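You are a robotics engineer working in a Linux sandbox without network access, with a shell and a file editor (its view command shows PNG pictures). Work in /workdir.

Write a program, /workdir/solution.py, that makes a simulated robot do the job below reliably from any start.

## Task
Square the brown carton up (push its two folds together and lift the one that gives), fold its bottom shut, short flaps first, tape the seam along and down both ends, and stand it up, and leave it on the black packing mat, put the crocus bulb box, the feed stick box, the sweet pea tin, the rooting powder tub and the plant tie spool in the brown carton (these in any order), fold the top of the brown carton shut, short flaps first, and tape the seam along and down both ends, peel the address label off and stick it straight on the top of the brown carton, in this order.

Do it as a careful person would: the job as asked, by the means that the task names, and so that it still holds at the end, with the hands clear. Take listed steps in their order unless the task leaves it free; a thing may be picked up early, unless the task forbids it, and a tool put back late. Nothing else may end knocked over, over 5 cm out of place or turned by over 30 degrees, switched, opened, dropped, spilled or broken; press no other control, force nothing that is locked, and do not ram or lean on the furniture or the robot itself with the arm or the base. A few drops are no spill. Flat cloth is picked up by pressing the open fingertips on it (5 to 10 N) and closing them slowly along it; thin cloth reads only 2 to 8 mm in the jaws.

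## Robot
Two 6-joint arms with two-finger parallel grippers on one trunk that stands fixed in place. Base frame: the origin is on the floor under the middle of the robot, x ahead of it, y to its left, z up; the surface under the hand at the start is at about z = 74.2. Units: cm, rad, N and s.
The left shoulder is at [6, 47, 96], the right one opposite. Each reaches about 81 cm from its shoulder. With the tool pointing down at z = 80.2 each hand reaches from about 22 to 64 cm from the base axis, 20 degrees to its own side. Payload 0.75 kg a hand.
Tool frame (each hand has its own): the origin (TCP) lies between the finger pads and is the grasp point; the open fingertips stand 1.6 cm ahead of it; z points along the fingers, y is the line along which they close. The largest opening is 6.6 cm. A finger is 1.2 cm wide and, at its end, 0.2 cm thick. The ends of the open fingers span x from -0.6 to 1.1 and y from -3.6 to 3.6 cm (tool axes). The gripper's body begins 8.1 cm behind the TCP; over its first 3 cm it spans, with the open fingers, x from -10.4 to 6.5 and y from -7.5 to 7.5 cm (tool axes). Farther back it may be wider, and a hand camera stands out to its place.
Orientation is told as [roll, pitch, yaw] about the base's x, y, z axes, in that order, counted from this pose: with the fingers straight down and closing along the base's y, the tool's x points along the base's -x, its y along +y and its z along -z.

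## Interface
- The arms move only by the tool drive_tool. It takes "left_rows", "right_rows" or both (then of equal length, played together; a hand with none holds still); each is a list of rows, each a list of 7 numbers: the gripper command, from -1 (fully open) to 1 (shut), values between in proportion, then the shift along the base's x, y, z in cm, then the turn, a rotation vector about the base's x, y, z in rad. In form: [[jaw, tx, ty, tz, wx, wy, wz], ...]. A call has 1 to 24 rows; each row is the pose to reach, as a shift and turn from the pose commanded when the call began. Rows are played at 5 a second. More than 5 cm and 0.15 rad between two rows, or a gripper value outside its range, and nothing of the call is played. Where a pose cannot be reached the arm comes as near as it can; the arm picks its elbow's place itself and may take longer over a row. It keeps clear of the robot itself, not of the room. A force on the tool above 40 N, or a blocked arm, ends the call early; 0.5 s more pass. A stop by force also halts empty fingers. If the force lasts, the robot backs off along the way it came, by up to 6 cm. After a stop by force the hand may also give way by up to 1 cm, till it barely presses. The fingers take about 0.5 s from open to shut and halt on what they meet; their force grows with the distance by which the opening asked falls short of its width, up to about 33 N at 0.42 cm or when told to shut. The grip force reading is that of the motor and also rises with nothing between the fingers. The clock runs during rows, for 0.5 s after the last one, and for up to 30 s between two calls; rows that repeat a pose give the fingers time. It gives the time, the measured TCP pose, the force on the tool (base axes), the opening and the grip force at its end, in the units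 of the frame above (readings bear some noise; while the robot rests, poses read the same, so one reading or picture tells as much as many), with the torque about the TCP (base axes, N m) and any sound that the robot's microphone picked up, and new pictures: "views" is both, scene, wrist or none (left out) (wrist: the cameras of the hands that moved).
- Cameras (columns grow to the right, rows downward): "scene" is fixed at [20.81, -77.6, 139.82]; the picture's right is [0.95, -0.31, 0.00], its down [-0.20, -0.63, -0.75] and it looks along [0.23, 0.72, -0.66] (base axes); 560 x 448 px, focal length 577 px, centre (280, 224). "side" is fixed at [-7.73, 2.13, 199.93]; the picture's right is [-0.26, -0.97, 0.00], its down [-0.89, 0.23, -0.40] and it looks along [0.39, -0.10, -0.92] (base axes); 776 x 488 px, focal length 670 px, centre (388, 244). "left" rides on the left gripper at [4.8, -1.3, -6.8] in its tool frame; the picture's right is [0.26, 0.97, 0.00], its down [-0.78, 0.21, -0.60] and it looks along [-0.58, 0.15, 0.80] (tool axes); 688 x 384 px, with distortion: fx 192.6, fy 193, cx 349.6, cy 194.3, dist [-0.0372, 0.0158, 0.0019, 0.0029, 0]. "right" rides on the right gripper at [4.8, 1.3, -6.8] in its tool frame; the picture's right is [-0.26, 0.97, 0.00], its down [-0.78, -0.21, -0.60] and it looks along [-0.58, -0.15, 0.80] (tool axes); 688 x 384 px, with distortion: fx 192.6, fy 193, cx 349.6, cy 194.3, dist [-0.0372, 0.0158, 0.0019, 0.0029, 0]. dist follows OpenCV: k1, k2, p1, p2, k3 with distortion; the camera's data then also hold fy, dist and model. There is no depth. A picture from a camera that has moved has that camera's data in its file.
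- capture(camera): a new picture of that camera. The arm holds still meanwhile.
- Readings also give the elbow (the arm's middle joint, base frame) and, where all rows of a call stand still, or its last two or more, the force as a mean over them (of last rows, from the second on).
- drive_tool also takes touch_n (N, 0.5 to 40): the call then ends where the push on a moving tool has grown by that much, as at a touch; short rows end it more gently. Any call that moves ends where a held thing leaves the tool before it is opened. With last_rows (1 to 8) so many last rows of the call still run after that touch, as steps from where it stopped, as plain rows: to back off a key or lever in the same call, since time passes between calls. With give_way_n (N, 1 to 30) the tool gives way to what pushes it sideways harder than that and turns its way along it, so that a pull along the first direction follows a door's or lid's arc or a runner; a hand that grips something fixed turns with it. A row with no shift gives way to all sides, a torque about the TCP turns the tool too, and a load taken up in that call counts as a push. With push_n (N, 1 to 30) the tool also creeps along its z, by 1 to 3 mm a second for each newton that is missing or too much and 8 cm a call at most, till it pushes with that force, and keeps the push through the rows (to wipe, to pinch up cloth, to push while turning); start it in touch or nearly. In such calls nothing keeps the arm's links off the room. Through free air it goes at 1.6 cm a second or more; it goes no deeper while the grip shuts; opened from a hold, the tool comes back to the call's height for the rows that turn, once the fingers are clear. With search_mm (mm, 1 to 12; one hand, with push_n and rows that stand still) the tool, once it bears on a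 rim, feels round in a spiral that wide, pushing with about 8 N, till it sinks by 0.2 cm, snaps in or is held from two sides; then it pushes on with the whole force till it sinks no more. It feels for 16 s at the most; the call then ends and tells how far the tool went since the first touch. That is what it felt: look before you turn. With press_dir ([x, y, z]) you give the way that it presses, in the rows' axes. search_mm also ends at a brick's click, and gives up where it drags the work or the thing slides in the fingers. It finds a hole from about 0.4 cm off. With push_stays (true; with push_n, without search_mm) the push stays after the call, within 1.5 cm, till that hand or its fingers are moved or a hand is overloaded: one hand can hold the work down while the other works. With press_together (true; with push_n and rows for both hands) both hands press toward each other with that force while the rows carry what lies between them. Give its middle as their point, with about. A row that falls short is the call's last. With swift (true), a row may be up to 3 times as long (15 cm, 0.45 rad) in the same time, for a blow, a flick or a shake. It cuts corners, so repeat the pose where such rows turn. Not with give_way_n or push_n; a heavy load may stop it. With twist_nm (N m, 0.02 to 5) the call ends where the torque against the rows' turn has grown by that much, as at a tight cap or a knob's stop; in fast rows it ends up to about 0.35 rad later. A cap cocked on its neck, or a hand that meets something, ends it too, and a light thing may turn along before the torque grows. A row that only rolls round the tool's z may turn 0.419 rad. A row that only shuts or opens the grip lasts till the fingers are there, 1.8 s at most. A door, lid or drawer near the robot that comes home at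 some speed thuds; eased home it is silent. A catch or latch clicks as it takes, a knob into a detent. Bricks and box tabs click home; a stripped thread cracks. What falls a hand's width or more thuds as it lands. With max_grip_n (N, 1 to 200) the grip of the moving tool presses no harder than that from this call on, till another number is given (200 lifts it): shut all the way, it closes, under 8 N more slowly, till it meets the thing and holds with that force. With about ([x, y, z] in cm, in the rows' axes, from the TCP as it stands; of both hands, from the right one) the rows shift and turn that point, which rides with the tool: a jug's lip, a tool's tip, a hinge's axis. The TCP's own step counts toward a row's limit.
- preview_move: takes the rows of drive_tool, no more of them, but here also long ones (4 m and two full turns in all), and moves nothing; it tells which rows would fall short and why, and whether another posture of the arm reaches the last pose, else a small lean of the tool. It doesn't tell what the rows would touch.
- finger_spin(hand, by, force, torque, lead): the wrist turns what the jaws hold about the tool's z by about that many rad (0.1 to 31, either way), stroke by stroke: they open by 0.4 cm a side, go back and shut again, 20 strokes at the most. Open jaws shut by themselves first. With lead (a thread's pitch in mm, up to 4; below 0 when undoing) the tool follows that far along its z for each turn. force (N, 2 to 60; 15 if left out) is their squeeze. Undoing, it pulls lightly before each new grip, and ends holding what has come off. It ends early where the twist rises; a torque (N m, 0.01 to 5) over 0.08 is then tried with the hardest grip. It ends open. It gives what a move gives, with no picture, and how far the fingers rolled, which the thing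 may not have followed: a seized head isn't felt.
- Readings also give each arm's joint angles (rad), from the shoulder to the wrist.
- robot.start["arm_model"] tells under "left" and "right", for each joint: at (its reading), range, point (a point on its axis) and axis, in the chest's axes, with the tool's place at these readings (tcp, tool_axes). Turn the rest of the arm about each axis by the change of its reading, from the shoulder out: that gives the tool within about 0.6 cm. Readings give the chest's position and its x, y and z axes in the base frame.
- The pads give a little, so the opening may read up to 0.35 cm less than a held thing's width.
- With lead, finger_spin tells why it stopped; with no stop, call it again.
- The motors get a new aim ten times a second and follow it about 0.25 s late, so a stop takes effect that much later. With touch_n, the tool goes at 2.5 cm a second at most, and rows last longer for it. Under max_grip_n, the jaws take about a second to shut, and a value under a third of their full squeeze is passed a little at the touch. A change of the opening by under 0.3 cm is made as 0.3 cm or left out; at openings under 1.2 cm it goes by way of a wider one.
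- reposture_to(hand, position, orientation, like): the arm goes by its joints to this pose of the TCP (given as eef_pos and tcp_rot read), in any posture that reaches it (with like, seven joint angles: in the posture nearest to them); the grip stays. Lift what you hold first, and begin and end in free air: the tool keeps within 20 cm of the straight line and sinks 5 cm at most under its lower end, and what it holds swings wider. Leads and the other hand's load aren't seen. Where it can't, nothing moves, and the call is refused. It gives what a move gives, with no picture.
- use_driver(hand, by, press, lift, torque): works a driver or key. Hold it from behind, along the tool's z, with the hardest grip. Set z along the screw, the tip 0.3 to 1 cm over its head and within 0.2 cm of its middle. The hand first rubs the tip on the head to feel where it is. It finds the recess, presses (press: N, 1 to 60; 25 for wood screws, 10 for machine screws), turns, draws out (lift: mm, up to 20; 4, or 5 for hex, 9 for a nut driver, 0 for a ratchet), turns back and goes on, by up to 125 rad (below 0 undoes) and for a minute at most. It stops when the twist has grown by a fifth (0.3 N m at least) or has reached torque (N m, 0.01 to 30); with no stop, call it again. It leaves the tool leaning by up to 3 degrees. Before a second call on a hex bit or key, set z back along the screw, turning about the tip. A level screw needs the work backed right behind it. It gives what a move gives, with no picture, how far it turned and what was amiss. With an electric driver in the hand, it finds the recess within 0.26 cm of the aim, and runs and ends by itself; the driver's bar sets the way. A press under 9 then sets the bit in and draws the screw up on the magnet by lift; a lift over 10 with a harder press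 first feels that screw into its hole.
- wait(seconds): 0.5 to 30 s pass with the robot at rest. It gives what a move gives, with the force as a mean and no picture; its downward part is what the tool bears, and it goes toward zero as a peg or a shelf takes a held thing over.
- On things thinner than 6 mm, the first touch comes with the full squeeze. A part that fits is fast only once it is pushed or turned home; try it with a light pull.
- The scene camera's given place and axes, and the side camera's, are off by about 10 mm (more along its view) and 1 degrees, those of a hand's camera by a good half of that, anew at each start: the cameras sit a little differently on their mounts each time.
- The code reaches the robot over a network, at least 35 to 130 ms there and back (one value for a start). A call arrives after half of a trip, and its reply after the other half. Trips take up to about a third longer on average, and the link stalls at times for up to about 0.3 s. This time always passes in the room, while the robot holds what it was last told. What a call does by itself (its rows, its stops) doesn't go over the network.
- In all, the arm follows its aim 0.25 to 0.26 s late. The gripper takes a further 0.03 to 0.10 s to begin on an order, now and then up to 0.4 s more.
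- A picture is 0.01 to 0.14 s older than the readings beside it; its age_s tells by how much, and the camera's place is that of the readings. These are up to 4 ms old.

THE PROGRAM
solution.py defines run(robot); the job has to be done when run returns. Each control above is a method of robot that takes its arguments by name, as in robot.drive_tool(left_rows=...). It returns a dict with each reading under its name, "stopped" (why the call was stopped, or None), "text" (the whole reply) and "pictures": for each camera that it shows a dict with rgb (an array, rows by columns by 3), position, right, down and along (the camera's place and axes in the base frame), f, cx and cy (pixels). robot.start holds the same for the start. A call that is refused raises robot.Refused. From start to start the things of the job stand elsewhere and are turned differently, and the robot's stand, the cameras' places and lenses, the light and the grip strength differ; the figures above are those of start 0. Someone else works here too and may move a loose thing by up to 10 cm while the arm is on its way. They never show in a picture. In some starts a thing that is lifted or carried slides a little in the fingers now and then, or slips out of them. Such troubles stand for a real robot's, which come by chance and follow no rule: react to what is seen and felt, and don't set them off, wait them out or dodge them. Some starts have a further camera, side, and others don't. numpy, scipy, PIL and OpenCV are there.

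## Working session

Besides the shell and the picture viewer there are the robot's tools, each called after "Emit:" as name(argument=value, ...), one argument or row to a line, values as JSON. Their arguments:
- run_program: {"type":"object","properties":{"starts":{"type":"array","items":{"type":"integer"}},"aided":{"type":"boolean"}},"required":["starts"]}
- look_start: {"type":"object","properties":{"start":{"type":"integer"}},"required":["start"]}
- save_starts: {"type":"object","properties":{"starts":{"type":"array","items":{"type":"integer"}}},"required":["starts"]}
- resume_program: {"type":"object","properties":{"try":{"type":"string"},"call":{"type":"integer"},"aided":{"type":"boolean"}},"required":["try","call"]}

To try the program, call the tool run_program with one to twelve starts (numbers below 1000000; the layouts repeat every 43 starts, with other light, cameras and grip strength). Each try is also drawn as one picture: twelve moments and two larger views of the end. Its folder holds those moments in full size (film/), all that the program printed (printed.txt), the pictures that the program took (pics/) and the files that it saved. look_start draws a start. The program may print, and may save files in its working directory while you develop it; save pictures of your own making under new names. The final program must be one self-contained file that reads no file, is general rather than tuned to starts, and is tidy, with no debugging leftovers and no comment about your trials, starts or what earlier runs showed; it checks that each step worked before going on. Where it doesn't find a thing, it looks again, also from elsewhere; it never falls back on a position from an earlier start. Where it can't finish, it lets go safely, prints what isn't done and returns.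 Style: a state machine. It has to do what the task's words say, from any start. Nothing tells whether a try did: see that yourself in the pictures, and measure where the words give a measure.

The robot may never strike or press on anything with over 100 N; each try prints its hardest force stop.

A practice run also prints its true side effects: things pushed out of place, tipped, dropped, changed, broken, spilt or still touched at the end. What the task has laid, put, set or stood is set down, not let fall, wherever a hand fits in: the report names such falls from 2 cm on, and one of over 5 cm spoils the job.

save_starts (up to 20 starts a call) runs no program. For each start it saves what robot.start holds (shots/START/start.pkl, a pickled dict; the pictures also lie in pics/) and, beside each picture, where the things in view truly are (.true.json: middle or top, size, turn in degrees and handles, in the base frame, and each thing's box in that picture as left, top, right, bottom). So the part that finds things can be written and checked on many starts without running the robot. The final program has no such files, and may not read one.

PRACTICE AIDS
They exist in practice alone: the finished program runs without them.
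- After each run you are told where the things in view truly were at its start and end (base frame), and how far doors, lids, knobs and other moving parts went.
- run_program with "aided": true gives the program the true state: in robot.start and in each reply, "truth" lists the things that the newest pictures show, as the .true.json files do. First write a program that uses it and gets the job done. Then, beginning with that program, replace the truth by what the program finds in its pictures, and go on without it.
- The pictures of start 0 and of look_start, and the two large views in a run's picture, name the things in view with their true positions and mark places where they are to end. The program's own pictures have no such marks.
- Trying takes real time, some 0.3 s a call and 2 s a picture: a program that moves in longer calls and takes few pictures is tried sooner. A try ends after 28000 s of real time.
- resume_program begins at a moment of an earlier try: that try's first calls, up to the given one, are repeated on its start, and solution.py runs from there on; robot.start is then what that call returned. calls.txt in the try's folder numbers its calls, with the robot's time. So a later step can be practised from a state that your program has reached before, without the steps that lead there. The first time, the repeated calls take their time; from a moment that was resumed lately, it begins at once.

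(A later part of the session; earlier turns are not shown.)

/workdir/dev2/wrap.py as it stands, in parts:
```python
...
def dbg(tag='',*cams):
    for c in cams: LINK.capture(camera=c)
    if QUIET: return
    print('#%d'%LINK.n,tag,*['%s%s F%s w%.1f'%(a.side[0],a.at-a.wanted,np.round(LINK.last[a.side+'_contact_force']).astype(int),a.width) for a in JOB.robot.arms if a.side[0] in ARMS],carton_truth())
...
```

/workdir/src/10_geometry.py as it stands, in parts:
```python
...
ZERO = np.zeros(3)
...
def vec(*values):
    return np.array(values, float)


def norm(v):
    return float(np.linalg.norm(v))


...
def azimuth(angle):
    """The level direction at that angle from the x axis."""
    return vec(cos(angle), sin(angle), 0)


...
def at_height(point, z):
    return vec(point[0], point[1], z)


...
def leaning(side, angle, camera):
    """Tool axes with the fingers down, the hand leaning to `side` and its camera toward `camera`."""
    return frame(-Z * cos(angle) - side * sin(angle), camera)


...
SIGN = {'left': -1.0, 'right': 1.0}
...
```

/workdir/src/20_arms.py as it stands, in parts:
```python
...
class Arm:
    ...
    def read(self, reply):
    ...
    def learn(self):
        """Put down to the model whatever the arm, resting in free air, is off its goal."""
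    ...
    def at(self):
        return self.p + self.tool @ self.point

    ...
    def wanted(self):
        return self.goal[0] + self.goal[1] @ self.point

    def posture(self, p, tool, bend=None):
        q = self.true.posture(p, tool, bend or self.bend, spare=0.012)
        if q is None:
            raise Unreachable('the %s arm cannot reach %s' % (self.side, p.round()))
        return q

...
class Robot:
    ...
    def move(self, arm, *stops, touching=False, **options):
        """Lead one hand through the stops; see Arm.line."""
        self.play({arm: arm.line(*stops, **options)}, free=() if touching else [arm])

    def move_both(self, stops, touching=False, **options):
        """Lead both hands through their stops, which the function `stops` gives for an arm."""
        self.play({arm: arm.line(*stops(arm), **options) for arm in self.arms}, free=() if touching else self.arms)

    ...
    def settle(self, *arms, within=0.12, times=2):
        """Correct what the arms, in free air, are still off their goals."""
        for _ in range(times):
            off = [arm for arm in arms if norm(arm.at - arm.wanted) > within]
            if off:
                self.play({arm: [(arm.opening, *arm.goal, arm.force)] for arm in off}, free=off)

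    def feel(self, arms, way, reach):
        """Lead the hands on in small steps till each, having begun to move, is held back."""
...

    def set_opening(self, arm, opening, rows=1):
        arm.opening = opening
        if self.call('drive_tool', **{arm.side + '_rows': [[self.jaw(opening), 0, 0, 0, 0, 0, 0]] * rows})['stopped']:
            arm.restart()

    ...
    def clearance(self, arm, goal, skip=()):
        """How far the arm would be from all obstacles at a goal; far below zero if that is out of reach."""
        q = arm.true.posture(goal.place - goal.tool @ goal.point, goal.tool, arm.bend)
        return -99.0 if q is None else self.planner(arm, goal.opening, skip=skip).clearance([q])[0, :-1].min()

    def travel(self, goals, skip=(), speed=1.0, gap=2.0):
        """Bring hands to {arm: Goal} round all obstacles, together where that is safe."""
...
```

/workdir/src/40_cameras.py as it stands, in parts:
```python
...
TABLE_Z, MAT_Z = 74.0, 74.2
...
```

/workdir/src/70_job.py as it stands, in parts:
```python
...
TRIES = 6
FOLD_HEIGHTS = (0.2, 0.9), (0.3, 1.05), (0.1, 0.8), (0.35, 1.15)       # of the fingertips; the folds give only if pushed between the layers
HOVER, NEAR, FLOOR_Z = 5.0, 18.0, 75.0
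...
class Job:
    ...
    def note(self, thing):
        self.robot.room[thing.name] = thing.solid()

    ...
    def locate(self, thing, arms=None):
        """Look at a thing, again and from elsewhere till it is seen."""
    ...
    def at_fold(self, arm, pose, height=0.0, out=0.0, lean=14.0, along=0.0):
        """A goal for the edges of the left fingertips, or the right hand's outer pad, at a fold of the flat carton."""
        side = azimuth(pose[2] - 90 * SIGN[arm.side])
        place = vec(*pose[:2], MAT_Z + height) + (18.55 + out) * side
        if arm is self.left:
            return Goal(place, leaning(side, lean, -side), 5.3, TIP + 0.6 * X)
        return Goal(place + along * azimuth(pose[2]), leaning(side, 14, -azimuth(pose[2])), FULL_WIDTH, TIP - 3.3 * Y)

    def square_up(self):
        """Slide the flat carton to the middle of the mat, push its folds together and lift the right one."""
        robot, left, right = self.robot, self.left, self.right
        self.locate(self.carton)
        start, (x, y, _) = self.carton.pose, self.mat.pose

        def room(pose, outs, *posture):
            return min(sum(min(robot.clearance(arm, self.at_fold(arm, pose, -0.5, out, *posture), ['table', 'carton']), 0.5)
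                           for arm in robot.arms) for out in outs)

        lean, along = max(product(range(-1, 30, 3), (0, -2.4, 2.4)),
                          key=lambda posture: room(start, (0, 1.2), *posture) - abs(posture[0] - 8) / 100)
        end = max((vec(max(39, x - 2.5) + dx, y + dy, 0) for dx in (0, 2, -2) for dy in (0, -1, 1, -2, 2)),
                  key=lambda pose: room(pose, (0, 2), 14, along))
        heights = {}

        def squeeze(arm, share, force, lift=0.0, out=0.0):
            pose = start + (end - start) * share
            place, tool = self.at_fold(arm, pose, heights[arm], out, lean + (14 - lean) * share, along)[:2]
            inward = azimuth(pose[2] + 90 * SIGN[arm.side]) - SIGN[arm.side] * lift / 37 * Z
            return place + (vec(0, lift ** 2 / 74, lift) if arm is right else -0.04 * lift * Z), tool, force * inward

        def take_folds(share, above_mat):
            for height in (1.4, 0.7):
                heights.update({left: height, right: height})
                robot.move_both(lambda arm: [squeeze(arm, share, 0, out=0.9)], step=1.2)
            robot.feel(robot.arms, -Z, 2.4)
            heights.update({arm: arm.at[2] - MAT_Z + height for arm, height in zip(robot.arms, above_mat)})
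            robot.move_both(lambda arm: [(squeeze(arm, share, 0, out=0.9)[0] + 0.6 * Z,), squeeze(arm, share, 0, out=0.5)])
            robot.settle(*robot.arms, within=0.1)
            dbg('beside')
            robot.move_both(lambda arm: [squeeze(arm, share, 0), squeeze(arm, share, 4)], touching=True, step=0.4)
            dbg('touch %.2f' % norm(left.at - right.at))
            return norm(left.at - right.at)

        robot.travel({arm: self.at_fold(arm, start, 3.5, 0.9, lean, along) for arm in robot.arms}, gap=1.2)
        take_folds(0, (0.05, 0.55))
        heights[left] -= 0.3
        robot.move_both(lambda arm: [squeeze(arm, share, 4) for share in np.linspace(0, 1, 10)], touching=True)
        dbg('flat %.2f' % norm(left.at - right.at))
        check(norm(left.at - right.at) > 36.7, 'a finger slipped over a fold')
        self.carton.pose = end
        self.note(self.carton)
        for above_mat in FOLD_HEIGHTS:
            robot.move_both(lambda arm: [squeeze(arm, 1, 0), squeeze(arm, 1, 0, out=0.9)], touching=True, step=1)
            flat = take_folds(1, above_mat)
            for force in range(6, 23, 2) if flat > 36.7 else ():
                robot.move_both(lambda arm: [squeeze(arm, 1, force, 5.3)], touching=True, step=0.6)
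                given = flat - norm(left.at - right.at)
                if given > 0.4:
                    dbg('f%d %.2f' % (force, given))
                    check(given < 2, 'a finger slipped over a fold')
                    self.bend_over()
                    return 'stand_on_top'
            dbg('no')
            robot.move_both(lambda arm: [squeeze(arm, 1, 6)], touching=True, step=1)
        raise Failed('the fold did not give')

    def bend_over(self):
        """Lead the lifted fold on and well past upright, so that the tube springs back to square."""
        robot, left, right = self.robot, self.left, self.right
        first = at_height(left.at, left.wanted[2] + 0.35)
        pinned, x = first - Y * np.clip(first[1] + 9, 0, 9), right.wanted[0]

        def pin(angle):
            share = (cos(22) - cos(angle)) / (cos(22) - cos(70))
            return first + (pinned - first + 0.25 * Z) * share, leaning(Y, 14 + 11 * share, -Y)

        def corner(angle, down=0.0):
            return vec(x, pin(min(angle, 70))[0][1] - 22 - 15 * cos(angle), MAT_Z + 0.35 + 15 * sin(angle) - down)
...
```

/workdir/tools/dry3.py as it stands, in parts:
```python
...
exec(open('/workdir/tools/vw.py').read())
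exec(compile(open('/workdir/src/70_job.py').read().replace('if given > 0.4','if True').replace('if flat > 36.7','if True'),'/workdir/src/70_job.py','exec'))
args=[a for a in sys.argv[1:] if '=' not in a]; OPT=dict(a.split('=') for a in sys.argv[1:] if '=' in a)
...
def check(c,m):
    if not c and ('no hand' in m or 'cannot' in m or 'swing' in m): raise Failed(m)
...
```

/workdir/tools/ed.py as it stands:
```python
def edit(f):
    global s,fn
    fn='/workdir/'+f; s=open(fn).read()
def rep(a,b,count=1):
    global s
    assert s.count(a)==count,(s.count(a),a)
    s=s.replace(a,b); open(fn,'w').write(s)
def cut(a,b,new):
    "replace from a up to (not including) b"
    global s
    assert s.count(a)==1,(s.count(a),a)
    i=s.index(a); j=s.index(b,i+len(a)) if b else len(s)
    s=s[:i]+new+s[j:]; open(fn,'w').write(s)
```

```bash
cd /workdir && ls; ls tries 2>/dev/null | tail -20; cat tools/lg.py; for s in 0 6 13 2; do echo == $s; python3 tools/lg.py 105 $s 0 2000 'beside|touch|flat|^f[0-9]|square|no$| f[0-9]+ ' | head -24; done
```

```text
__pycache__
cal
dev
dev2
dry
mk
pics
runs
shots
solution.py
src
start0
tmp
tools
"""lg.py RUN START [from_call] [to_call] [regex]: compact log"""
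import sys,re
run,st=sys.argv[1:3]; a=int(sys.argv[3]) if len(sys.argv)>3 else 0; b=int(sys.argv[4]) if len(sys.argv)>4 else 99999; pat=sys.argv[5] if len(sys.argv)>5 else ''
n=0
for l in open('runs/%s_start%s/log.txt'%(run,st)):
    m=re.match(r'[= ]*#(\d+)',l)
    if m: n=int(m[1])
    if not a<=n<=b: continue
    if pat and l.startswith('#') and not re.search(pat,l): continue
    l=re.sub(r' [bflr]bf(-?[0-2]|8[89]|9[01])\b','',l); l=re.sub(r' (bw|lw|rw)(8[5-9]|9[0-5])\b','',l); l=re.sub(r' +',' ',l).replace('[ ','[').replace(' ]',']').replace('carton off','off').replace('. ',' ').replace('.]',']').replace('-0 ','0 ').replace('; the commanded pose is now the measured one','')
    print(l.rstrip()[:200])
== 0
== #0 t0 r0 survey
== #27 t27 r205 make_room
== #44 t78 r220 make_room
== #62 t102 r229 make_room
== #79 t128 r239 make_room
== #79 t128 r239 square_up
#94 beside l[-0.1 -0.1 -0] F[-7 10 2] w5.3 r[0.1 0 0] F[-1 0 -3] w6.6 _[38.5 -14.5 74.4] y-90 t0 bw178 ltf0 lw2 rtf0 rw2
#95 touch 37.27 l[0.1 0.1 0.1] F[-7 14 3] w5.3 r[0.2 -0.1 0] F[0 -5 -2] w6.6 _[38.4 -14.6 74.4] y-89 t0 bw178 ltf0 lw2 rtf0 rw2
#96 flat 37.23 l[0.5 -0.1 0.3] F[7 -5 1] w5.3 r[0.2 -0.2 0.1] F[-6 -5 1] w6.6 _[38.7 -14.8 74.4] y-89 t0 bw178 ltf0 lw2 rtf0 rw2
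#107 beside l[0 0.1 -0.1] F[6 -7 -3] w5.3 r[0.1 0.1 0.2] F[-1 0 -3] w6.6 _[38.7 -14.8 74.4] y-89 t0 bw178 ltf0 lw2 rtf0 rw2
#108 touch 36.87 l[0.1 -0.2 0.3] F[-6 10 3] w5.3 r[0.2 0.1 0.2] F[-2 -4 1] w6.6 _[38.7 -14.4 74.4] y-89 t0 bw178 ltf0 lw2 rtf0 rw2
#109 f6 1.84 l[-0.5 -1.2 0.8] F[-5 7 2] w5.3 r[-0.2 0.9 -0] F[-1 -1 -4] w6.6 _[38.5 -14.7 74.4] y-88 t0 bw178 ltf0 lw2 rtf0 rw2
square_up: the carton does not stay square
#138 beside l[0.1 0 -0] F[4 -3 6] w5.3 r[-0.2 0 -0.1] F[1 1 1] w6.6 _[38.6 -15.5 74.4] y-88 t0 bw178 ltf0 lw2 rw2
#139 touch 37.40 l[0 0.1 0] F[-5 14 3] w5.3 r[0.2 -0.1 0] F[-5 -6 2] w6.6 _[38.5 -15.6 74.4] y-88 t0 bw178 ltf0 lw2 rtf0 rw2
#140 flat 37.25 l[-0.3 -0.5 0.4] F[5 -5 1] w5.3 r[-0.1 -0.6 -0.3] F[5 -8 -4] w6.6 _[38.7 -15.1 74.6] y-90 t1 bw178 lw2 rtf0 rw2
#151 beside l[0 0 0] F[-6 7 2] w5.3 r[-0.1 -0.1 -0.1] F[1 2 1] w6.6 _[38.7 -14.9 74.4] y-90 t0 bw178 ltf0 lw2 rtf0 rw2
#152 touch 35.57 l[-0.7 -1 0.4] F[-5 6 1] w5.3 r[0 0.6 0] F[-4 -2 2] w6.6 _[38.9 -14 74.4] y-90 t0 bw178 ltf0 lw2 rw2
#164 beside l[0.3 0 0.2] F[-4 6 0] w5.3 r[-0.2 0.2 -0.1] F[5 1 -4] w6.6 _[39 -13.7 74.4] y-91 t0 bw178 ltf0 lw2 rw2
#165 touch 35.85 l[-0.7 -0.8 0.3] F[-6 9 2] w5.3 r[0.1 0.4 0.2] F[-2 -2 -2] w6.6 _[39 -13.8 74.4] y-90 t0 bw178 ltf0 lw2 rw2
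#177 beside l[0 0 -0] F[-6 9 2] w5.3 r[-0.2 -0.1 -0.1] F[4 0 -2] w6.6 _[39.1 -12.9 74.4] y-91 t0 bw178 ltf0 lw2 rw2
#178 touch 35.56 l[-0.8 -0.9 0.2] F[-3 5 1] w5.3 r[0.2 0.7 0.1] F[-3 -1 2] w6.6 _[39.1 -12.9 74.4] y-91 t0 bw178 ltf0 lw2 rw2
#189 beside l[0 0 -0] F[-7 8 2] w5.3 r[0 0 -0.1] F[0 0 -5] w6.6 _[39 -12 74.4] y-91 t0 bw178 ltf0 lw2 rw2
#190 touch 35.85 l[-0.7 -0.8 0.3] F[-5 8 2] w5.3 r[-0.1 0.5 0.1] F[-1 0 -3] w6.6 _[39 -12 74.4] y-91 t0 bw178 ltf0 lw2 rw2
== 6
== #0 t0 r0 survey
== #27 t26 r213 make_room
make_room: the crocus bulb box has moved
make_room: the crocus bulb box has moved
== #59 t95 r235 make_room
== #59 t95 r235 square_up
#73 beside l[0.1 0 0] F[-7 11 3] w5.2 r[0 0 -0.1] F[-3 -1 1] w6.6 _[38.5 -14.5 74.4] y-90 t0 bw178 ltf0 lw2 rtf0 rw2
#74 touch 37.32 l[0.1 0 -0] F[-3 11 2] w5.2 r[0.1 -0.2 -0.1] F[1 -6 -3] w6.6 _[38.5 -14.8 74.4] y-90 t0 btf0 bw178 ltf0 lw2 rtf0 rw2
#75 flat 37.28 l[0.4 -0.1 0.4] F[3 1 0] w5.2 r[0 -0.3 -0.1] F[6 -5 -3] w6.6 _[36.7 -15.1 74.4] y-90 t0 btf0 bw178 ltf0 lw2 rtf0 rw2
#85 beside l[-0.1 0 -0.1] F[2 -2 2] w5.2 r[-0.1 0 0] F[4 0 0] w6.6 _[36.6 -15 74.4] y-90 t0 btf0 bw178 ltf0 lw2 rtf0 rw2
#86 touch 35.65 l[-0.5 -1 0.5] F[-7 9 3] w5.2 r[0.3 0.5 0.2] F[-4 0 2] w6.6 _[36.6 -14.3 74.4] y-90 t0 bw178 ltf0 lw2 rtf0 rw2
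#97 beside l[0.1 -0.1 -0] F[-6 9 2] w5.2 r[0 0 0.1] F[-2 0 -3] w6.6 _[36.7 -13.6 74.4] y-90 t0 bw178 ltf0 lw2 rtf0 rw2
#98 touch 35.88 l[-0.7 -0.9 0.4] F[-6 8 2] w5.2 r[-0.4 0.3 -0.1] F[-2 -2 -1] w6.6 _[36.7 -13.6 74.4] y-90 t0 bw178 ltf0 lw2 rtf0 rw2
#109 beside l[0 0.1 -0] F[6 -8 -2] w5.2 r[-0.1 -0.1 -0] F[4 0 0] w6.6 _[36.6 -13.1 74.4] y-90 t0 bw178 ltf0 lw2 rtf0 rw2
#110 touch 35.57 l[-0.9 -0.9 0.5] F[-4 6 2] w5.2 r[0.1 0.6 0.2] F[-4 -1 3] w6.6 _[36.6 -13.1 74.4] y-90 t0 bw178 ltf0 lw2 rtf0 rw2
#119 beside l[0 0 -0.1] F[-6 7 2] w5.2 r[0 0 -0.1] F[-2 -1 0] w6.6 _[36.6 -12.9 74.4] y-91 t0 bw178 ltf0 lw2 rtf0 rw2
#120 touch 35.70 l[-0.7 -0.8 0.5] F[-6 8 1] w5.2 r[0 0.6 -0] F[4 0 -4] w6.6 _[36.6 -12.9 74.4] y-91 t0 bw178 ltf0 lw2 rtf0 rw2
square_up: the fold did not give
#140 beside l[0.1 -0.1 -0] F[7 -9 0] w5.2 r[0 0.1 -0] F[-1 1 -4] w6.6 _[36.6 -12.9 74.4] y-91 t0 bw178 ltf0 lw2 rtf0 rw2
#141 touch 37.26 l[-0.1 0.1 0.1] F[-5 11 2] w5.2 r[0.2 -0.1 0.1] F[-3 -6 -2] w6.6 _[36.6 -13.2 74.4] y-91 t0 btf0 bw178 lw2 rtf0 rw2
#142 flat 37.26 l[0.4 -0.1 0.4] F[4 -2 8] w5.2 r[0.2 -0.2 0.2] F[-5 -5 2] w6.6 _[36.9 -15 74.4] y-90 t0 btf0 bw178 ltf0 lw2 rtf0 rw2
#152 beside l[-0.1 0 -0.1] F[-4 6 1] w5.2 r[-0.2 0 0] F[5 2 -4] w6.6 _[36.9 -15 74.4] y-90 t0 btf0 bw178 lw2 rtf0 rw2
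#153 touch 37.27 l[0.1 0.1 -0.1] F[-6 11 3] w5.2 r[0.3 -0.1 0.1] F[-2 -4 0] w6.6 _[36.9 -14.9 74.4] y-90 t0 btf0 bw178 ltf0 lw2 rtf0 rw2
#160 f18 0.73 l[0.2 -0.5 0.2] F[-7 27 0] w5.2 r[0 0.2 0.2] F[0 -17 0] w6.6 _[36.9 -15.5 74.4] y-90 t0 bw156 ltf0 lw23 rtf0 rw23
== 13
== #0 t0 r0 survey
== #27 t25 r205 make_room
== #27 t25 r205 square_up
#43 beside l[0 -0.1 -0.1] F[4 -6 -1] w5.3 r[-0.1 -0.1 -0.1] F[6 1 -6] w6.6 _[40.4 -4.5 74.4] y-74 t0 bw178 ltf0 lw2
#44 touch 37.09 l[0 0.2 0.1] F[-7 11 2] w5.3 r[-0.1 0.3 0] F[0 -3 -5] w6.6 _[40.4 -4.6 74.4] y-74 t0 bw178 ltf0 lw2
#45 flat 36.90 l[0 -0.2 0.4] F[5 -1 -1] w5.3 r[0.1 0.1 -0] F[-2 -7 0] w6.6 _[41 5.3 74.4] y-89 t0 btf0 bw178 ltf0 lw2
#55 beside l[0 0.1 -0.1] F[1 -2 -3] w5.3 r[0 0.1 -0] F[4 4 -3] w6.6 _[41.1 5.5 74.4] y-89 t0 btf0 bw178 ltf0 lw2
#56 touch 35.45 l[-0.2 -0.7 0.3] F[-5 4 2] w5.3 r[0 1 0.7] F[-3 -2 2] w6.6 _[41 5.3 74.4] y-89 t0 btf0 bw178 ltf0 lw2
#67 beside l[0 0.1 -0] F[2 0 1] w5.3 r[0.2 0.3 0.2] F[0 -1 -4] w6.6 _[41 5.2 74.4] y-89 t0 btf0 bw178 ltf0 lw2
#68 touch 35.74 l[-0.4 -0.7 0] F[-5 4 3] w5.3 r[-0.2 0.7 0.4] F[-3 -2 1] w6.6 _[41.1 4.8 74.4] y-90 t0 btf0 bw178 ltf0 lw2
#79 beside l[0.1 0 0] F[-5 4 2] w5.3 r[0.1 0.1 0.1] F[0 0 -4] w6.6 _[41.2 5.1 74.4] y-90 t0 btf0 bw178 ltf0 lw2
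#80 touch 35.79 l[-0.3 -0.6 0.2] F[-5 5 1] w5.3 r[0 0.7 0.5] F[-3 -3 1] w6.6 _[41.1 4.9 74.5] y-90 t0 btf0 bw178 ltf0 lw2
#92 beside l[-0.1 0.2 -0.1] F[5 -2 -2] w5.3 r[0.2 0 0.1] F[0 -1 -4] w6.6 _[41.2 4.9 74.4] y-91 t0 btf0 bw178 ltf0 lw2
#93 touch 35.25 l[-0.4 -0.9 0.3] F[-3 2 2] w5.3 r[-0.2 1 0.5] F[-3 -3 2] w6.6 _[41.2 4.9 74.4] y-91 t0 btf0 bw178 ltf0 lw2
square_up: the fold did not give
#112 beside l[0.1 0.1 -0] F[3 -1 1] w5.3 r[-0.2 -0.1 -0.1] F[4 3 -4] w6.6 _[41.2 4.9 74.4] y-91 t0 bw178 ltf0 lw2 rw2
#113 touch 36.94 l[0 0 0] F[-3 8 2] w5.3 r[0.3 0.1 0.5] F[-5 -7 2] w6.6 _[41.3 4.7 74.4] y-91 t0 btf0 bw178 ltf0 lw2 rw2
#114 flat 36.90 l[0.1 -0.3 0.4] F[5 0 2] w5.3 r[0.5 0 0.6] F[-3 -8 3] w6.6 _[41.2 5.3 74.4] y-90 t0 btf0 bw178 ltf0 lw2 rw2
#123 beside l[0.1 0 0] F[-6 2 4] w5.3 r[0 0.1 0] F[-3 0 -1] w6.6 _[41.2 5.4 74.4] y-90 t0 btf0 bw178 lw2 rw2
#124 touch 36.90 l[-0.1 -0.1 -0] F[-4 7 2] w5.3 r[0.2 0.2 0.2] F[-4 -7 2] w6.6 _[41.2 5.5 74.4] y-89 t0 btf0 bw178 lw2 rw2
#125 f6 2.01 l[-0.4 -1.2 0.4] F[-4 3 2] w5.3 r[-0.5 1.1 -0.2] F[1 0 -5] w6.6 _[41.1 4.3 74.5] y-89 t1 bw178 ltf0 lw2 rw2
square_up: a finger slipped over a fold
#143 beside l[0 0 -0] F[-2 2 2] w5.3 r[-0.1 0 -0.1] F[-1 -1 -3] w6.6 _[41.1 4.3 74.4] y-89 t0 bw178 ltf0 lw2 rw2
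#144 touch 36.95 l[-0.1 0 -0] F[-6 8 2] w5.3 r[0 0.2 0.3] F[-5 -7 1] w6.6 _[41 4.1 74.4] y-88 t0 bw178 ltf0 lw2 rw2
== 2
== #0 t0 r0 survey
== #27 t26 r206 make_room
== #44 t78 r220 make_room
== #61 t97 r229 make_room
== #76 t118 r237 make_room
== #93 t144 r248 make_room
== #111 t169 r258 make_room
== #129 t195 r268 make_room
== #129 t195 r268 square_up
#144 beside l[0 -0.1 -0] F[2 -3 2] w5.3 r[-0.1 -0.1 -0] F[7 1 -4] w6.6 _[36.3 -11.1 74.4] y-73 t0 bw178 ltf0 lw2
#145 touch 37.24 l[0 0.1 -0] F[-5 11 2] w5.3 r[-0.2 0 -0.1] F[6 -3 -4] w6.6 _[36.3 -11.4 74.4] y-73 t0 bw178 ltf0 lw2
#146 flat 37.13 l[0 -0.1 0.3] F[-6 11 3] w5.3 r[-0.3 -0.1 -0.2] F[6 -3 -5] w6.6 _[41 -10 74.4] y-90 t0 btf0 bw178 ltf0 lw2
#157 beside l[0.1 0.1 0.1] F[-7 6 3] w5.3 r[-0.1 -0.1 -0] F[5 2 -5] w6.6 _[41 -10 74.4] y-91 t0 btf0 bw178 ltf0 lw2
#158 touch 37.11 l[0.1 0 -0.1] F[-6 13 2] w5.3 r[0.1 0.1 0.1] F[-5 -7 0] w6.6 _[41 -9.9 74.4] y-91 t0 btf0 bw178 ltf0 lw2
#165 f18 0.61 l[0.4 -0.5 0.2] F[-2 20 0] w5.3 r[0 0.3 0.2] F[-2 -15 1] w6.6 _[41.2 -10.4 74.4] y-91 t0 btf0 bw156 ltf0 lw23
== #179 t264 r302 stand_on_top
== #191 t290 r312 fold_short_flaps
== #219 t342 r337 seal
 #270 heard snap
== #275 t434 r394 put_gun_away
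put_gun_away: the left arm cannot reach [49 -6 98]
== #288 t464 r409 turn_over
== #300 t494 r425 open_top
== #313 t516 r439 swing_roundException ignored on flushing sys.stdout:
BrokenPipeError: [Errno 32] Broken pipe
```

```bash
cd /workdir && cat tools/ed.py && cat mk | head -40 && cat > tmp/e.py <<'EOF'
exec(open('tools/ed.py').read())
edit('src/70_job.py')
rep("FOLD_HEIGHTS = (0.2, 0.9), (0.3, 1.05), (0.1, 0.8), (0.35, 1.15)       # of the fingertips; the folds give only if pushed between the layers",
    "FOLD_HOLDS = (19, 0.9), (23, 1.1), (19, 0.7)           # left hand's lean, right one's height: the folds give only if pushed between the layers")
cut('''    def square_up(self):''','''    def bend_over(self):''','''    def square_up(self):
        """Push the two folds of the flat carton together and lift the right one, which gives."""
        self.centre_flat_carton()
        check(any(self.press_folds(*hold) for hold in FOLD_HOLDS), 'the fold did not give')
        self.bend_over()
        return 'stand_on_top'

    def centre_flat_carton(self):
        """Take the flat carton between its folds and slide it to the middle of the mat."""
        robot, left, right = self.robot, self.left, self.right
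        self.locate(self.carton)
        start, (x, y, _) = self.carton.pose, self.mat.pose

        def room(pose, outs, *posture):
            return min(sum(min(robot.clearance(arm, self.at_fold(arm, pose, -0.5, out, *posture), ['table', 'carton']), 0.5)
                           for arm in robot.arms) for out in outs)

        lean, along = max(product(range(-1, 30, 3), (0, -2.4, 2.4)),
                          key=lambda posture: room(start, (0, 1.2), *posture) - abs(posture[0] - 8) / 100)
        end = max((vec(max(39, x - 2.5) + dx, y + dy, 0) for dx in (0, 2, -2) for dy in (0, -1, 1, -2, 2)),
                  key=lambda pose: room(pose, (0, 2), 19, along))

        def beside(arm, height, out=0.0, force=0.0, share=0.0):
            pose = start + (end - start) * share
            place, tool = self.at_fold(arm, pose, height, out, lean + (19 - lean) * share, along)[:2]
            return place, tool, force * azimuth(pose[2] + 90 * SIGN[arm.side])

        robot.travel({arm: self.at_fold(arm, start, 3.5, 0.9, lean, along) for arm in robot.arms}, gap=1.2)
        for height in (1.4, 0.7):
            robot.move_both(lambda arm: [beside(arm, height, 0.9)], step=1.2)
        robot.feel(robot.arms, -Z, 2.4)
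        heights = {left: left.at[2] - MAT_Z + 0.05, right: right.at[2] - MAT_Z + 0.55}
        robot.move_both(lambda arm: [beside(arm, heights[arm] + 0.6, 0.9), beside(arm, heights[arm], 0.5)])
        robot.settle(*robot.arms, within=0.1)
        robot.move_both(lambda arm: [beside(arm, heights[arm], 0, force) for force in (0, 4)], touching=True, step=0.4)
        dbg('touch %.2f' % norm(left.at - right.at))
        heights[left] -= 0.3
        robot.move_both(lambda arm: [beside(arm, heights[arm], 0, 4, share) for share in np.linspace(0, 1, 10)], touching=True)
        dbg('flat %.2f' % norm(left.at - right.at))
        check(norm(left.at - right.at) > 36.6, 'a finger slipped over a fold')
        self.carton.pose = end
        self.note(self.carton)

    def press_folds(self, lean, height):
        """Shove the carton against the resting right fingertip, raise that fold, and press till it gives."""
        robot, left, right = self.robot, self.left, self.right
        robot.move_both(lambda arm: [(None, None, ZERO)], touching=True)
        robot.move(right, (right.wanted - 0.7 * Y,), touching=True)
        robot.feel([right], -Z, 2.4)
        robot.rise(right, height)
        dbg('risen')
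        rests = {right: right.at, left: vec(left.wanted[0], right.at[1] + 37.1, left.at[2] - 0.35)}
        robot.move(left, (rests[left], leaning(Y, lean, -Y)), step=0.4, touching=True)
        dbg('shoved')

        def press(force, lift):
            robot.move_both(lambda arm: [(rests[arm] + (vec(0, lift ** 2 / 74, lift) if arm is right else ZERO), None,
                                          SIGN[arm.side] * force * (Y - lift / 37 * Z))], touching=True, step=0.6)
            dbg('f%d %.2f' % (force, norm(left.at - right.at)))
            return norm(left.at - right.at)

        flat = press(4, 0)
        check(flat > 36.4, 'a finger slipped over a fold')
        for force in range(7, 27, 3):
            given = flat - press(force, 5.3)
            check(given < 1.2 + force / 20, 'a finger slipped over a fold')
            if given > 0.3 + force / 100:
                return True
        press(6, 0)
        return False

''')
rep("first = at_height(left.at, left.wanted[2] + 0.35)","first, lean = left.at, np.degrees(np.arccos(-left.goal[1][2, 2]))")
rep("leaning(Y, 14 + 11 * share, -Y)","leaning(Y, lean + (25 - lean) * share, -Y)")
edit('src/20_arms.py')
rep('''    def set_opening(self''','''    def rise(self, arm, height):
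        """Raise a hand by so much in ever smaller steps, so that no joint has to turn back, and let it rest there."""
        level = arm.at[2] + height
        for _ in range(8):
            if level - arm.at[2] > 0.06:
                self.move(arm, (arm.wanted + 0.7 * (level - arm.at[2]) * Z,), touching=True)
        dbg('over %.2f' % (arm.at[2] - level))
        arm.learn()
        arm.goal = arm.p, arm.tool

    def set_opening(self''')
EOF
python3 tmp/e.py; sed -n '/def bend_over/,/def stand_on_top/p' src/70_job.py | head -20
```

```text
def edit(f):
    global s,fn
    fn='/workdir/'+f; s=open(fn).read()
def rep(a,b,count=1):
    global s
    assert s.count(a)==count,(s.count(a),a)
    s=s.replace(a,b); open(fn,'w').write(s)
def cut(a,b,new):
    "replace from a up to (not including) b"
    global s
    assert s.count(a)==1,(s.count(a),a)
    i=s.index(a); j=s.index(b,i+len(a)) if b else len(s)
    s=s[:i]+new+s[j:]; open(fn,'w').write(s)
#!/usr/bin/env python3
# mk [-r RUN[,RUN] STATE[:k]|CALL] [NAME=value ...] [files...]
import sys,pickle,os,py_compile,glob
os.chdir('/workdir'); a=sys.argv[1:]; res={}
if a and a[0]=='-r':
    for run in sorted(r for p in a[1].split(',') for r in glob.glob('runs/%s*'%p)):
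        if not os.path.exists(run+'/states.pkl'): continue
        S=pickle.load(open(run+'/states.pkl','rb')); name,_,k=a[2].partition(':')
        hits=[n for n,v in S.items() if v[0]==name or str(n)==name]
        if len(hits)>int(k or 0): n=hits[int(k or 0)]; res[S[n][1]]=S[n][2]; print(run[5:],n,end='; ')
    a=a[3:]
opt=dict(STOP=None,FIRST=None,SIDE=False,QUIET=False,DUMP=False,ARMS='lr',FLAPS='')
for x in a:
    if '=' in x: k,v=x.split('=',1); opt[k]=int(v) if v.isdigit() else v
src=''.join(open(f).read() for f in sorted(glob.glob('src/*.py'))+[x for x in a if '=' not in x])
src+='\n'+''.join('%s=%r\n'%kv for kv in opt.items())+'RESUME=%r\n'%res+open('dev2/wrap.py').read()
open('solution.py','w').write(src); py_compile.compile('solution.py',doraise=True)
    def bend_over(self):
        """Lead the lifted fold on and well past upright, so that the tube springs back to square."""
        robot, left, right = self.robot, self.left, self.right
        first, lean = left.at, np.degrees(np.arccos(-left.goal[1][2, 2]))
        pinned, x = first - Y * np.clip(first[1] + 9, 0, 9), right.wanted[0]

        def pin(angle):
            share = (cos(22) - cos(angle)) / (cos(22) - cos(70))
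            return first + (pinned - first + 0.25 * Z) * share, leaning(Y, lean + (25 - lean) * share, -Y)

        def corner(angle, down=0.0):
            return vec(x, pin(min(angle, 70))[0][1] - 22 - 15 * cos(angle), MAT_Z + 0.35 + 15 * sin(angle) - down)

        robot.move_both(lambda arm: [(*pin(angle), -force * Y) if arm is left else (corner(angle), None, force * Y)
                                     for angle, force in zip(range(25, 71, 3), [6, 4, 3] + [1.5] * 13)], touching=True)
        dbg('70')
        robot.play({left: left.line(*[(pinned + (0.25 + share * 0.4) * Z, leaning(Y, 25 + 13 * share, -Y)) for share in np.linspace(0, 1, 8)]),
                    right: right.line(*[(corner(70 + 22 * share, 0.3 * share), leaning(-Y, 14 - 8 * share, -X), ZERO)
                                        for share in np.linspace(0, 1, 9)[1:]], (corner(92, 1.3),), step=2)})
        dbg('92')
```

```bash
cd /workdir && cat > tmp/e.py <<'EOF'
exec(open('tools/ed.py').read())
edit('src/70_job.py')
rep("first, lean = left.at, np","first, lean = left.at + 0.2 * Z, np")
EOF
python3 tmp/e.py; ./mk -r 105 square_up STOP=stand_on_top
```

```text
105_start0 79; 105_start13 27; 105_start2 129; 105_start22 44; 105_start30 75; 105_start37 62; 105_start47 78; 105_start6 59; 105_start60 44; 105_start76 44; 105_start81 60; 
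```

Emit:
resume_program(
  try="105_start13",
  call=27,
  aided=true,
)

```text
start 13: the program ran to its end; ended at 87 s after 45 calls; force stops 0; side effects: none; picture: runs/136_start13/film.png
truly, at the start (base frame, cm): brown carton middle [40.4, -4.4, 74.4], turned -74.0 degrees; black packing mat top [43.5, -2.0, 74.2], turned 90.0 degrees; crocus bulb box middle [31.6, 24.7, 76.1], turned -94.0 degrees; brown carton inside top [36.2, -5.6, 82.0], turned -74.0 degrees; feed stick box middle [51.0, 30.7, 75.2], turned -121.0 degrees; sweet pea tin middle [34.2, 40.8, 75.1], turned 73.0 degrees; rooting powder tub middle [61.8, 25.8, 76.0], turned -72.0 degrees; plant tie spool middle [62.0, 15.4, 76.0], turned -32.0 degrees; address label middle [69.8, -16.1, 81.5], turned -82.0 degrees; brown carton left bottom flap middle [31.3, -3.3, 75.0], turned to 0.0 degrees (shut 90.0, open 0.0); brown carton front bottom flap middle [31.9, -6.8, 74.4], turned to 0.0 degrees (shut 90.0, open 0.0); brown carton left wall middle [39.5, -1.0, 75.0], turned to 2.0 degrees (shut 90.0, open 0.0); brown carton back bottom flap middle [36.0, -21.2, 75.3], turned to 0.0 degrees (shut 90.0, open 0.0); brown carton back wall middle [44.5, -18.8, 75.3], turned to 178.0 degrees (shut 90.0, open 0.0); brown carton left top flap middle [47.7, 1.3, 75.0], turned to 0.0 degrees (shut 90.0, open 0.0); brown carton front top flap middle [49.0, -2.0, 74.4], turned to 0.0 degrees (shut 90.0, open 0.0)
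truly, at the end (base frame, cm): brown carton middle [40.9, -6.4, 74.4], turned -89.0 degrees; black packing mat top [43.5, -2.0, 74.2], turned 90.0 degrees; crocus bulb box middle [31.6, 24.7, 76.1], turned -94.0 degrees; feed stick box middle [51.0, 30.7, 75.2], turned -121.0 degrees; sweet pea tin middle [34.2, 40.8, 75.1], turned 73.0 degrees; rooting powder tub middle [61.8, 25.8, 76.0], turned -72.0 degrees; plant tie spool middle [62.0, 15.4, 76.0], turned -32.0 degrees; address label middle [69.8, -16.1, 81.5], turned -82.0 degrees; brown carton right wall middle [41.2, -17.6, 82.1], turned to 90.4 degrees (shut 90.0, open 0.0); brown carton back wall middle [40.9, -6.3, 89.7], turned to 89.6 degrees (shut 90.0, open 0.0); brown carton right bottom flap middle [32.7, -17.7, 82.1], turned to 0.0 degrees (shut 90.0, open 0.0); brown carton back bottom flap middle [32.0, -6.5, 89.7], turned to 0.0 degrees (shut 90.0, open 0.0); brown carton left wall middle [40.7, 4.8, 82.1], turned to 90.4 degrees (shut 90.0, open 0.0); brown carton right top flap middle [49.7, -17.4, 82.1], turned to 0.1 degrees (shut 90.0, open 0.0); brown carton back top flap middle [49.8, -6.1, 89.7], turned to 0.0 degrees (shut 90.0, open 0.0); brown carton left bottom flap middle [32.2, 4.6, 82.1], turned to 0.0 degrees (shut 90.0, open 0.0)
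truly, parts that move: brown carton left bottom flap turns from 90 (shut) to 0 (open) degrees: 0 at the start, 0 to 0 on the way, 0 at the end; brown carton front bottom flap turns from 90 (shut) to 0 (open) degrees: 0 at the start, 0 to 0.3 on the way, 0.3 at the end; brown carton left wall turns from 90 (shut) to 0 (open) degrees: 2 at the start, 2 to 135 on the way, 90.4 at the end; brown carton back bottom flap turns from 90 (shut) to 0 (open) degrees: 0 at the start, 0 to 0 on the way, 0 at the end; brown carton back wall turns from 90 (shut) to 0 (open) degrees: 178 at the start, 45 to 178 on the way, 89.6 at the end; brown carton left top flap turns from 90 (shut) to 0 (open) degrees: 0 at the start, 0 to 0 on the way, 0 at the end; brown carton front top flap turns from 90 (shut) to 0 (open) degrees: 0 at the start, 0 to 0 on the way, 0 at the end; brown carton back top flap turns from 90 (shut) to 0 (open) degrees: 0 at the start, 0 to 0 on the way, 0 at the end
10:05:25 end #72 t87 real 33
```

```bash
cd /workdir && python3 tools/lg.py 136 13
```

```text
== #27 t26 r0 square_up
#31 see carton [42.2 -12 15.4] q1.7 moved 0.1 _[40.4 -4.4 74.4] y-74 t0 bw178 ftf0 ltf0 lw2
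#43 touch 37.06 l[0 0.1 0] F[-6 10 2] w5.3 r[0.2 0.3 0.3] F[-2 -6 0] w6.6 _[40.3 -4.6 74.4] y-74 t0 bw178 ltf0 lw2
#44 flat 36.85 l[-0.1 -0.3 0.4] F[4 -1 -2] w5.3 r[-0.1 0 -0.1] F[-2 -6 -2] w6.6 _[40.9 5.3 74.8] y-90 t2 btf0 bw178 ltf0 lw2
#55 over 0.02 l[0 0 0.4] F[2 -2 -2] w5.3 r[-0.4 -0.1 -0.3] F[2 2 -5] w6.6 _[40.9 5.5 74.4] y-90 t0 btf0 bw178 ltf0 lw2
#55 risen l[0 0 0.4] F[2 -2 -2] w5.3 r[0 0 0] F[2 2 -5] w6.6 _[40.9 5.5 74.4] y-90 t0 btf0 bw178 ltf0 lw2
#56 shoved l[0.2 0.1 0.4] F[-5 5 4] w5.3 r[0 0 0] F[2 2 -4] w6.6 _[41 4.8 74.4] y-90 t0 btf0 bw178 ltf0 lw2
#57 f4 37.02 l[0 -0.2 0.4] F[-4 7 5] w5.3 r[0.1 0 0] F[2 -1 -4] w6.6 _[41 4.5 74.4] y-90 t0 btf0 bw178 ltf0 lw2
#58 f7 37.03 l[0.1 -0.3 0.4] F[-3 8 3] w5.3 r[0.2 -0.1 -0.1] F[0 -8 -3] w6.6 _[41.1 4.5 75.9] y-90 t8 btf0 bw178 ltf0 lw2
#59 f10 37.01 l[0.1 -0.3 0.4] F[-3 12 3] w5.3 r[0.2 0 0] F[0 -11 -4] w6.6 _[41.1 4.5 75.9] y-90 t8 btf0 bw178 ltf0 lw2
#60 f13 37.01 l[0.1 -0.3 0.4] F[-6 16 2] w5.3 r[0.2 0 0.1] F[0 -12 -3] w6.6 _[41.1 4.5 76] y-90 t8 btf0 bw178 ltf0 lw2
#61 f16 36.63 l[0.2 -0.3 0.4] F[-1 14 1] w5.3 r[0.2 0.4 0.1] F[0 -11 -2] w6.6 _[41.1 4.4 74.8] y-90 t2 btf0 bw162 ltf0 lw17
#62 f19 36.19 l[0.1 -0.5 0.4] F[-6 23 0] w5.3 r[0.2 0.7 0.5] F[-1 -15 1] w6.6 _[41.1 4.2 74.4] y-90 t0 btf0 bw154 ltf0 lw25
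#63 70 l[0.1 0.2 0.1] F[-6 8 1] w5.3 r[0.3 -0.1 0.2] F[-1 -2 -2] w6.6 _[41.3 -4.7 74.8] y-90 t2 btf0 bw108 ltf0 lw71
#64 92 l[0.2 0.2 0.1] F[0 2 1] w5.3 r[0.2 0.1 1.5] F[-1 -2 18] w6.6 _[41.3 -4.7 75] y-90 t3 btf0 bw84 ltf0
#66 132 l[0 0.2 0.1] F[5 -2 -3] w5.3 r[0 0.2 0.7] F[-7 -9 4] w6.6 _[41 -5.2 74.4] y-89 t0 btf0 bw45 ltf0 lw135
#72 see carton [40.6 -6.7 0.7 88.5] q1.3 moved 1.7 _[40.9 -6.4 74.4] y-89 t0 btf0 rtf0
end #72 t87 real 33
```

Emit:
resume_program(
  try="105_start0",
  call=79,
  aided=true,
)

```text
start 0: the program ran to its end; ended at 191 s after 43 calls; force stops 0; side effects: none; picture: runs/137_start0/film.png
truly, at the start (base frame, cm): brown carton middle [38.5, -14.5, 74.4], turned -90.0 degrees; black packing mat top [38.5, -22.0, 74.2], turned 90.0 degrees; crocus bulb box middle [30.7, 15.2, 76.0], turned -66.0 degrees; brown carton inside top [34.0, -14.5, 82.0], turned -90.0 degrees; feed stick box middle [43.2, 7.0, 75.2], turned 80.0 degrees; sweet pea tin middle [52.8, 13.8, 75.1], turned -177.0 degrees; rooting powder tub middle [55.6, 5.7, 76.0], turned -179.0 degrees; plant tie spool middle [54.8, -19.5, 76.2], turned -24.0 degrees; address label middle [61.5, -32.0, 81.5], turned -90.0 degrees; hanging planter middle [57.0, 26.0, 121.1], turned 90.0 degrees; brown carton back wall middle [38.5, -29.5, 75.3], turned to 178.0 degrees (shut 90.0, open 0.0); brown carton back bottom flap middle [29.6, -29.5, 75.3], turned to 0.0 degrees (shut 90.0, open 0.0); brown carton left wall middle [38.5, -11.0, 75.0], turned to 2.0 degrees (shut 90.0, open 0.0); brown carton front bottom flap middle [29.6, -14.5, 74.4], turned to 0.0 degrees (shut 90.0, open 0.0); brown carton left bottom flap middle [30.0, -11.0, 75.0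], turned to 0.0 degrees (shut 90.0, open 0.0); brown carton right wall middle [38.5, -33.0, 74.6], turned to 2.0 degrees (shut 90.0, open 0.0)
truly, at the end (base frame, cm): brown carton middle [36.8, -21.3, 74.4], turned -90.0 degrees; black packing mat top [38.5, -22.0, 74.2], turned 90.0 degrees; crocus bulb box middle [29.7, 23.9, 76.0], turned -44.0 degrees; brown carton inside top [32.3, -21.3, 82.0], turned -90.0 degrees; feed stick box middle [43.2, 7.0, 75.2], turned 80.0 degrees; sweet pea tin middle [52.8, 13.8, 75.1], turned -177.0 degrees; rooting powder tub middle [55.6, 5.7, 76.0], turned -179.0 degrees; plant tie spool middle [38.6, 17.7, 76.0], turned -4.0 degrees; address label middle [61.5, -32.0, 81.5], turned -90.0 degrees; brown carton right wall middle [36.8, -32.4, 82.1], turned to 90.5 degrees (shut 90.0, open 0.0); brown carton back wall middle [36.8, -21.1, 89.7], turned to 89.5 degrees (shut 90.0, open 0.0); brown carton left wall middle [36.7, -10.0, 82.1], turned to 90.5 degrees (shut 90.0, open 0.0); brown carton right bottom flap middle [28.3, -32.4, 82.1], turned to -0.0 degrees (shut 90.0, open 0.0); brown carton back bottom flap middle [27.9, -21.2, 89.7], turned to 0.0 degrees (shut 90.0, open 0.0); brown carton left bottom flap middle [28.3, -10.0, 82.1], turned to 0.0 degrees (shut 90.0, open 0.0); brown carton right top flap middle [45.3, -32.3, 82.1], turned to -0.0 degrees (shut 90.0, open 0.0)
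truly, parts that move: brown carton back wall turns from 90 (shut) to 0 (open) degrees: 178 at the start, 45 to 178 on the way, 89.5 at the end; brown carton back bottom flap turns from 90 (shut) to 0 (open) degrees: 0 at the start, 0 to 0 on the way, 0 at the end; brown carton left wall turns from 90 (shut) to 0 (open) degrees: 2 at the start, 2 to 135 on the way, 90.5 at the end; brown carton front bottom flap turns from 90 (shut) to 0 (open) degrees: 0 at the start, 0 to 0 on the way, 0 at the end; brown carton left bottom flap turns from 90 (shut) to 0 (open) degrees: 0 at the start, 0 to 0 on the way, 0 at the end; brown carton right wall turns from 90 (shut) to 0 (open) degrees: 2 at the start, 2 to 135 on the way, 90.5 at the end; brown carton right bottom flap turns from 90 (shut) to 0 (open) degrees: -0 at the start, -0 to -0 on the way, -0 at the end; brown carton right top flap turns from 90 (shut) to 0 (open) degrees: -0 at the start, -0 to -0 on the way, -0 at the end
10:07:17 end #122 t191 real 31
```

Emit:
resume_program(
  try="105_start60",
  call=44,
  aided=true,
)

```text
start 60: the program ran to its end; ended at 133 s after 41 calls; force stops 0; side effects: none; picture: runs/138_start60/film.png
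truly, at the start (base frame, cm): brown carton middle [43.5, -14.5, 74.4], turned -90.0 degrees; black packing mat top [43.5, -22.0, 74.2], turned 90.0 degrees; crocus bulb box middle [36.0, 7.0, 76.0], turned -87.0 degrees; brown carton inside top [39.0, -14.5, 82.0], turned -90.0 degrees; feed stick box middle [44.6, 16.6, 75.2], turned 74.0 degrees; sweet pea tin middle [60.1, 10.6, 75.1], turned 23.0 degrees; rooting powder tub middle [37.4, 16.3, 76.0], turned 176.0 degrees; plant tie spool middle [48.0, 5.6, 76.0], turned 43.0 degrees; address label middle [66.5, -32.0, 81.5], turned -90.0 degrees; brown carton front bottom flap middle [34.6, -14.5, 74.4], turned to 0.0 degrees (shut 90.0, open 0.0); brown carton left bottom flap middle [35.0, -11.0, 75.0], turned to 0.0 degrees (shut 90.0, open 0.0); brown carton back bottom flap middle [34.6, -29.5, 75.3], turned to 0.0 degrees (shut 90.0, open 0.0); brown carton left wall middle [43.5, -11.0, 75.0], turned to 2.0 degrees (shut 90.0, open 0.0); brown carton back wall middle [43.5, -29.5, 75.3], turned to 178.0 degrees (shut 90.0, open 0.0); brown carton right bottom flap middle [35.0, -33.0, 74.6], turned to -0.0 degrees (shut 90.0, open 0.0); brown carton right wall middle [43.5, -33.0, 74.6], turned to 2.0 degrees (shut 90.0, open 0.0)
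truly, at the end (base frame, cm): brown carton middle [40.7, -21.1, 74.4], turned -89.0 degrees; crocus bulb box middle [37.0, 27.0, 76.0], turned -33.0 degrees; brown carton inside top [36.2, -21.1, 82.0], turned -89.0 degrees; feed stick box middle [44.6, 16.6, 75.2], turned 74.0 degrees; sweet pea tin middle [60.1, 10.6, 75.1], turned 23.0 degrees; rooting powder tub middle [37.4, 16.3, 76.0], turned 176.0 degrees; plant tie spool middle [48.0, 5.6, 76.0], turned 43.0 degrees; address label middle [66.5, -32.0, 81.5], turned -90.0 degrees; brown carton right wall middle [40.8, -32.2, 82.1], turned to 90.3 degrees (shut 90.0, open 0.0); brown carton back wall middle [40.7, -21.0, 89.7], turned to 89.7 degrees (shut 90.0, open 0.0); brown carton left wall middle [40.5, -9.8, 82.1], turned to 90.3 degrees (shut 90.0, open 0.0); brown carton right bottom flap middle [32.3, -32.3, 82.1], turned to -0.0 degrees (shut 90.0, open 0.0); brown carton back bottom flap middle [31.8, -21.1, 89.7], turned to 0.0 degrees (shut 90.0, open 0.0); brown carton left bottom flap middle [32.0, -9.9, 82.1], turned to 0.0 degrees (shut 90.0, open 0.0); brown carton right top flap middle [49.3, -32.1, 82.1], turned to -0.0 degrees (shut 90.0, open 0.0); brown carton back top flap middle [49.6, -20.8, 89.7], turned to 0.0 degrees (shut 90.0, open 0.0)
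truly, parts that move: brown carton front bottom flap turns from 90 (shut) to 0 (open) degrees: 0 at the start, 0 to 0 on the way, 0 at the end; brown carton left bottom flap turns from 90 (shut) to 0 (open) degrees: 0 at the start, 0 to 0 on the way, 0 at the end; brown carton back bottom flap turns from 90 (shut) to 0 (open) degrees: 0 at the start, 0 to 0 on the way, 0 at the end; brown carton left wall turns from 90 (shut) to 0 (open) degrees: 2 at the start, 2 to 135 on the way, 90.3 at the end; brown carton back wall turns from 90 (shut) to 0 (open) degrees: 178 at the start, 45 to 178 on the way, 89.7 at the end; brown carton right bottom flap turns from 90 (shut) to 0 (open) degrees: -0 at the start, -0 to -0 on the way, -0 at the end; brown carton right wall turns from 90 (shut) to 0 (open) degrees: 2 at the start, 2 to 135 on the way, 90.3 at the end; brown carton right top flap turns from 90 (shut) to 0 (open) degrees: -0 at the start, -0 to -0 on the way, -0 at the end
10:08:45 end #85 t133 real 34
```

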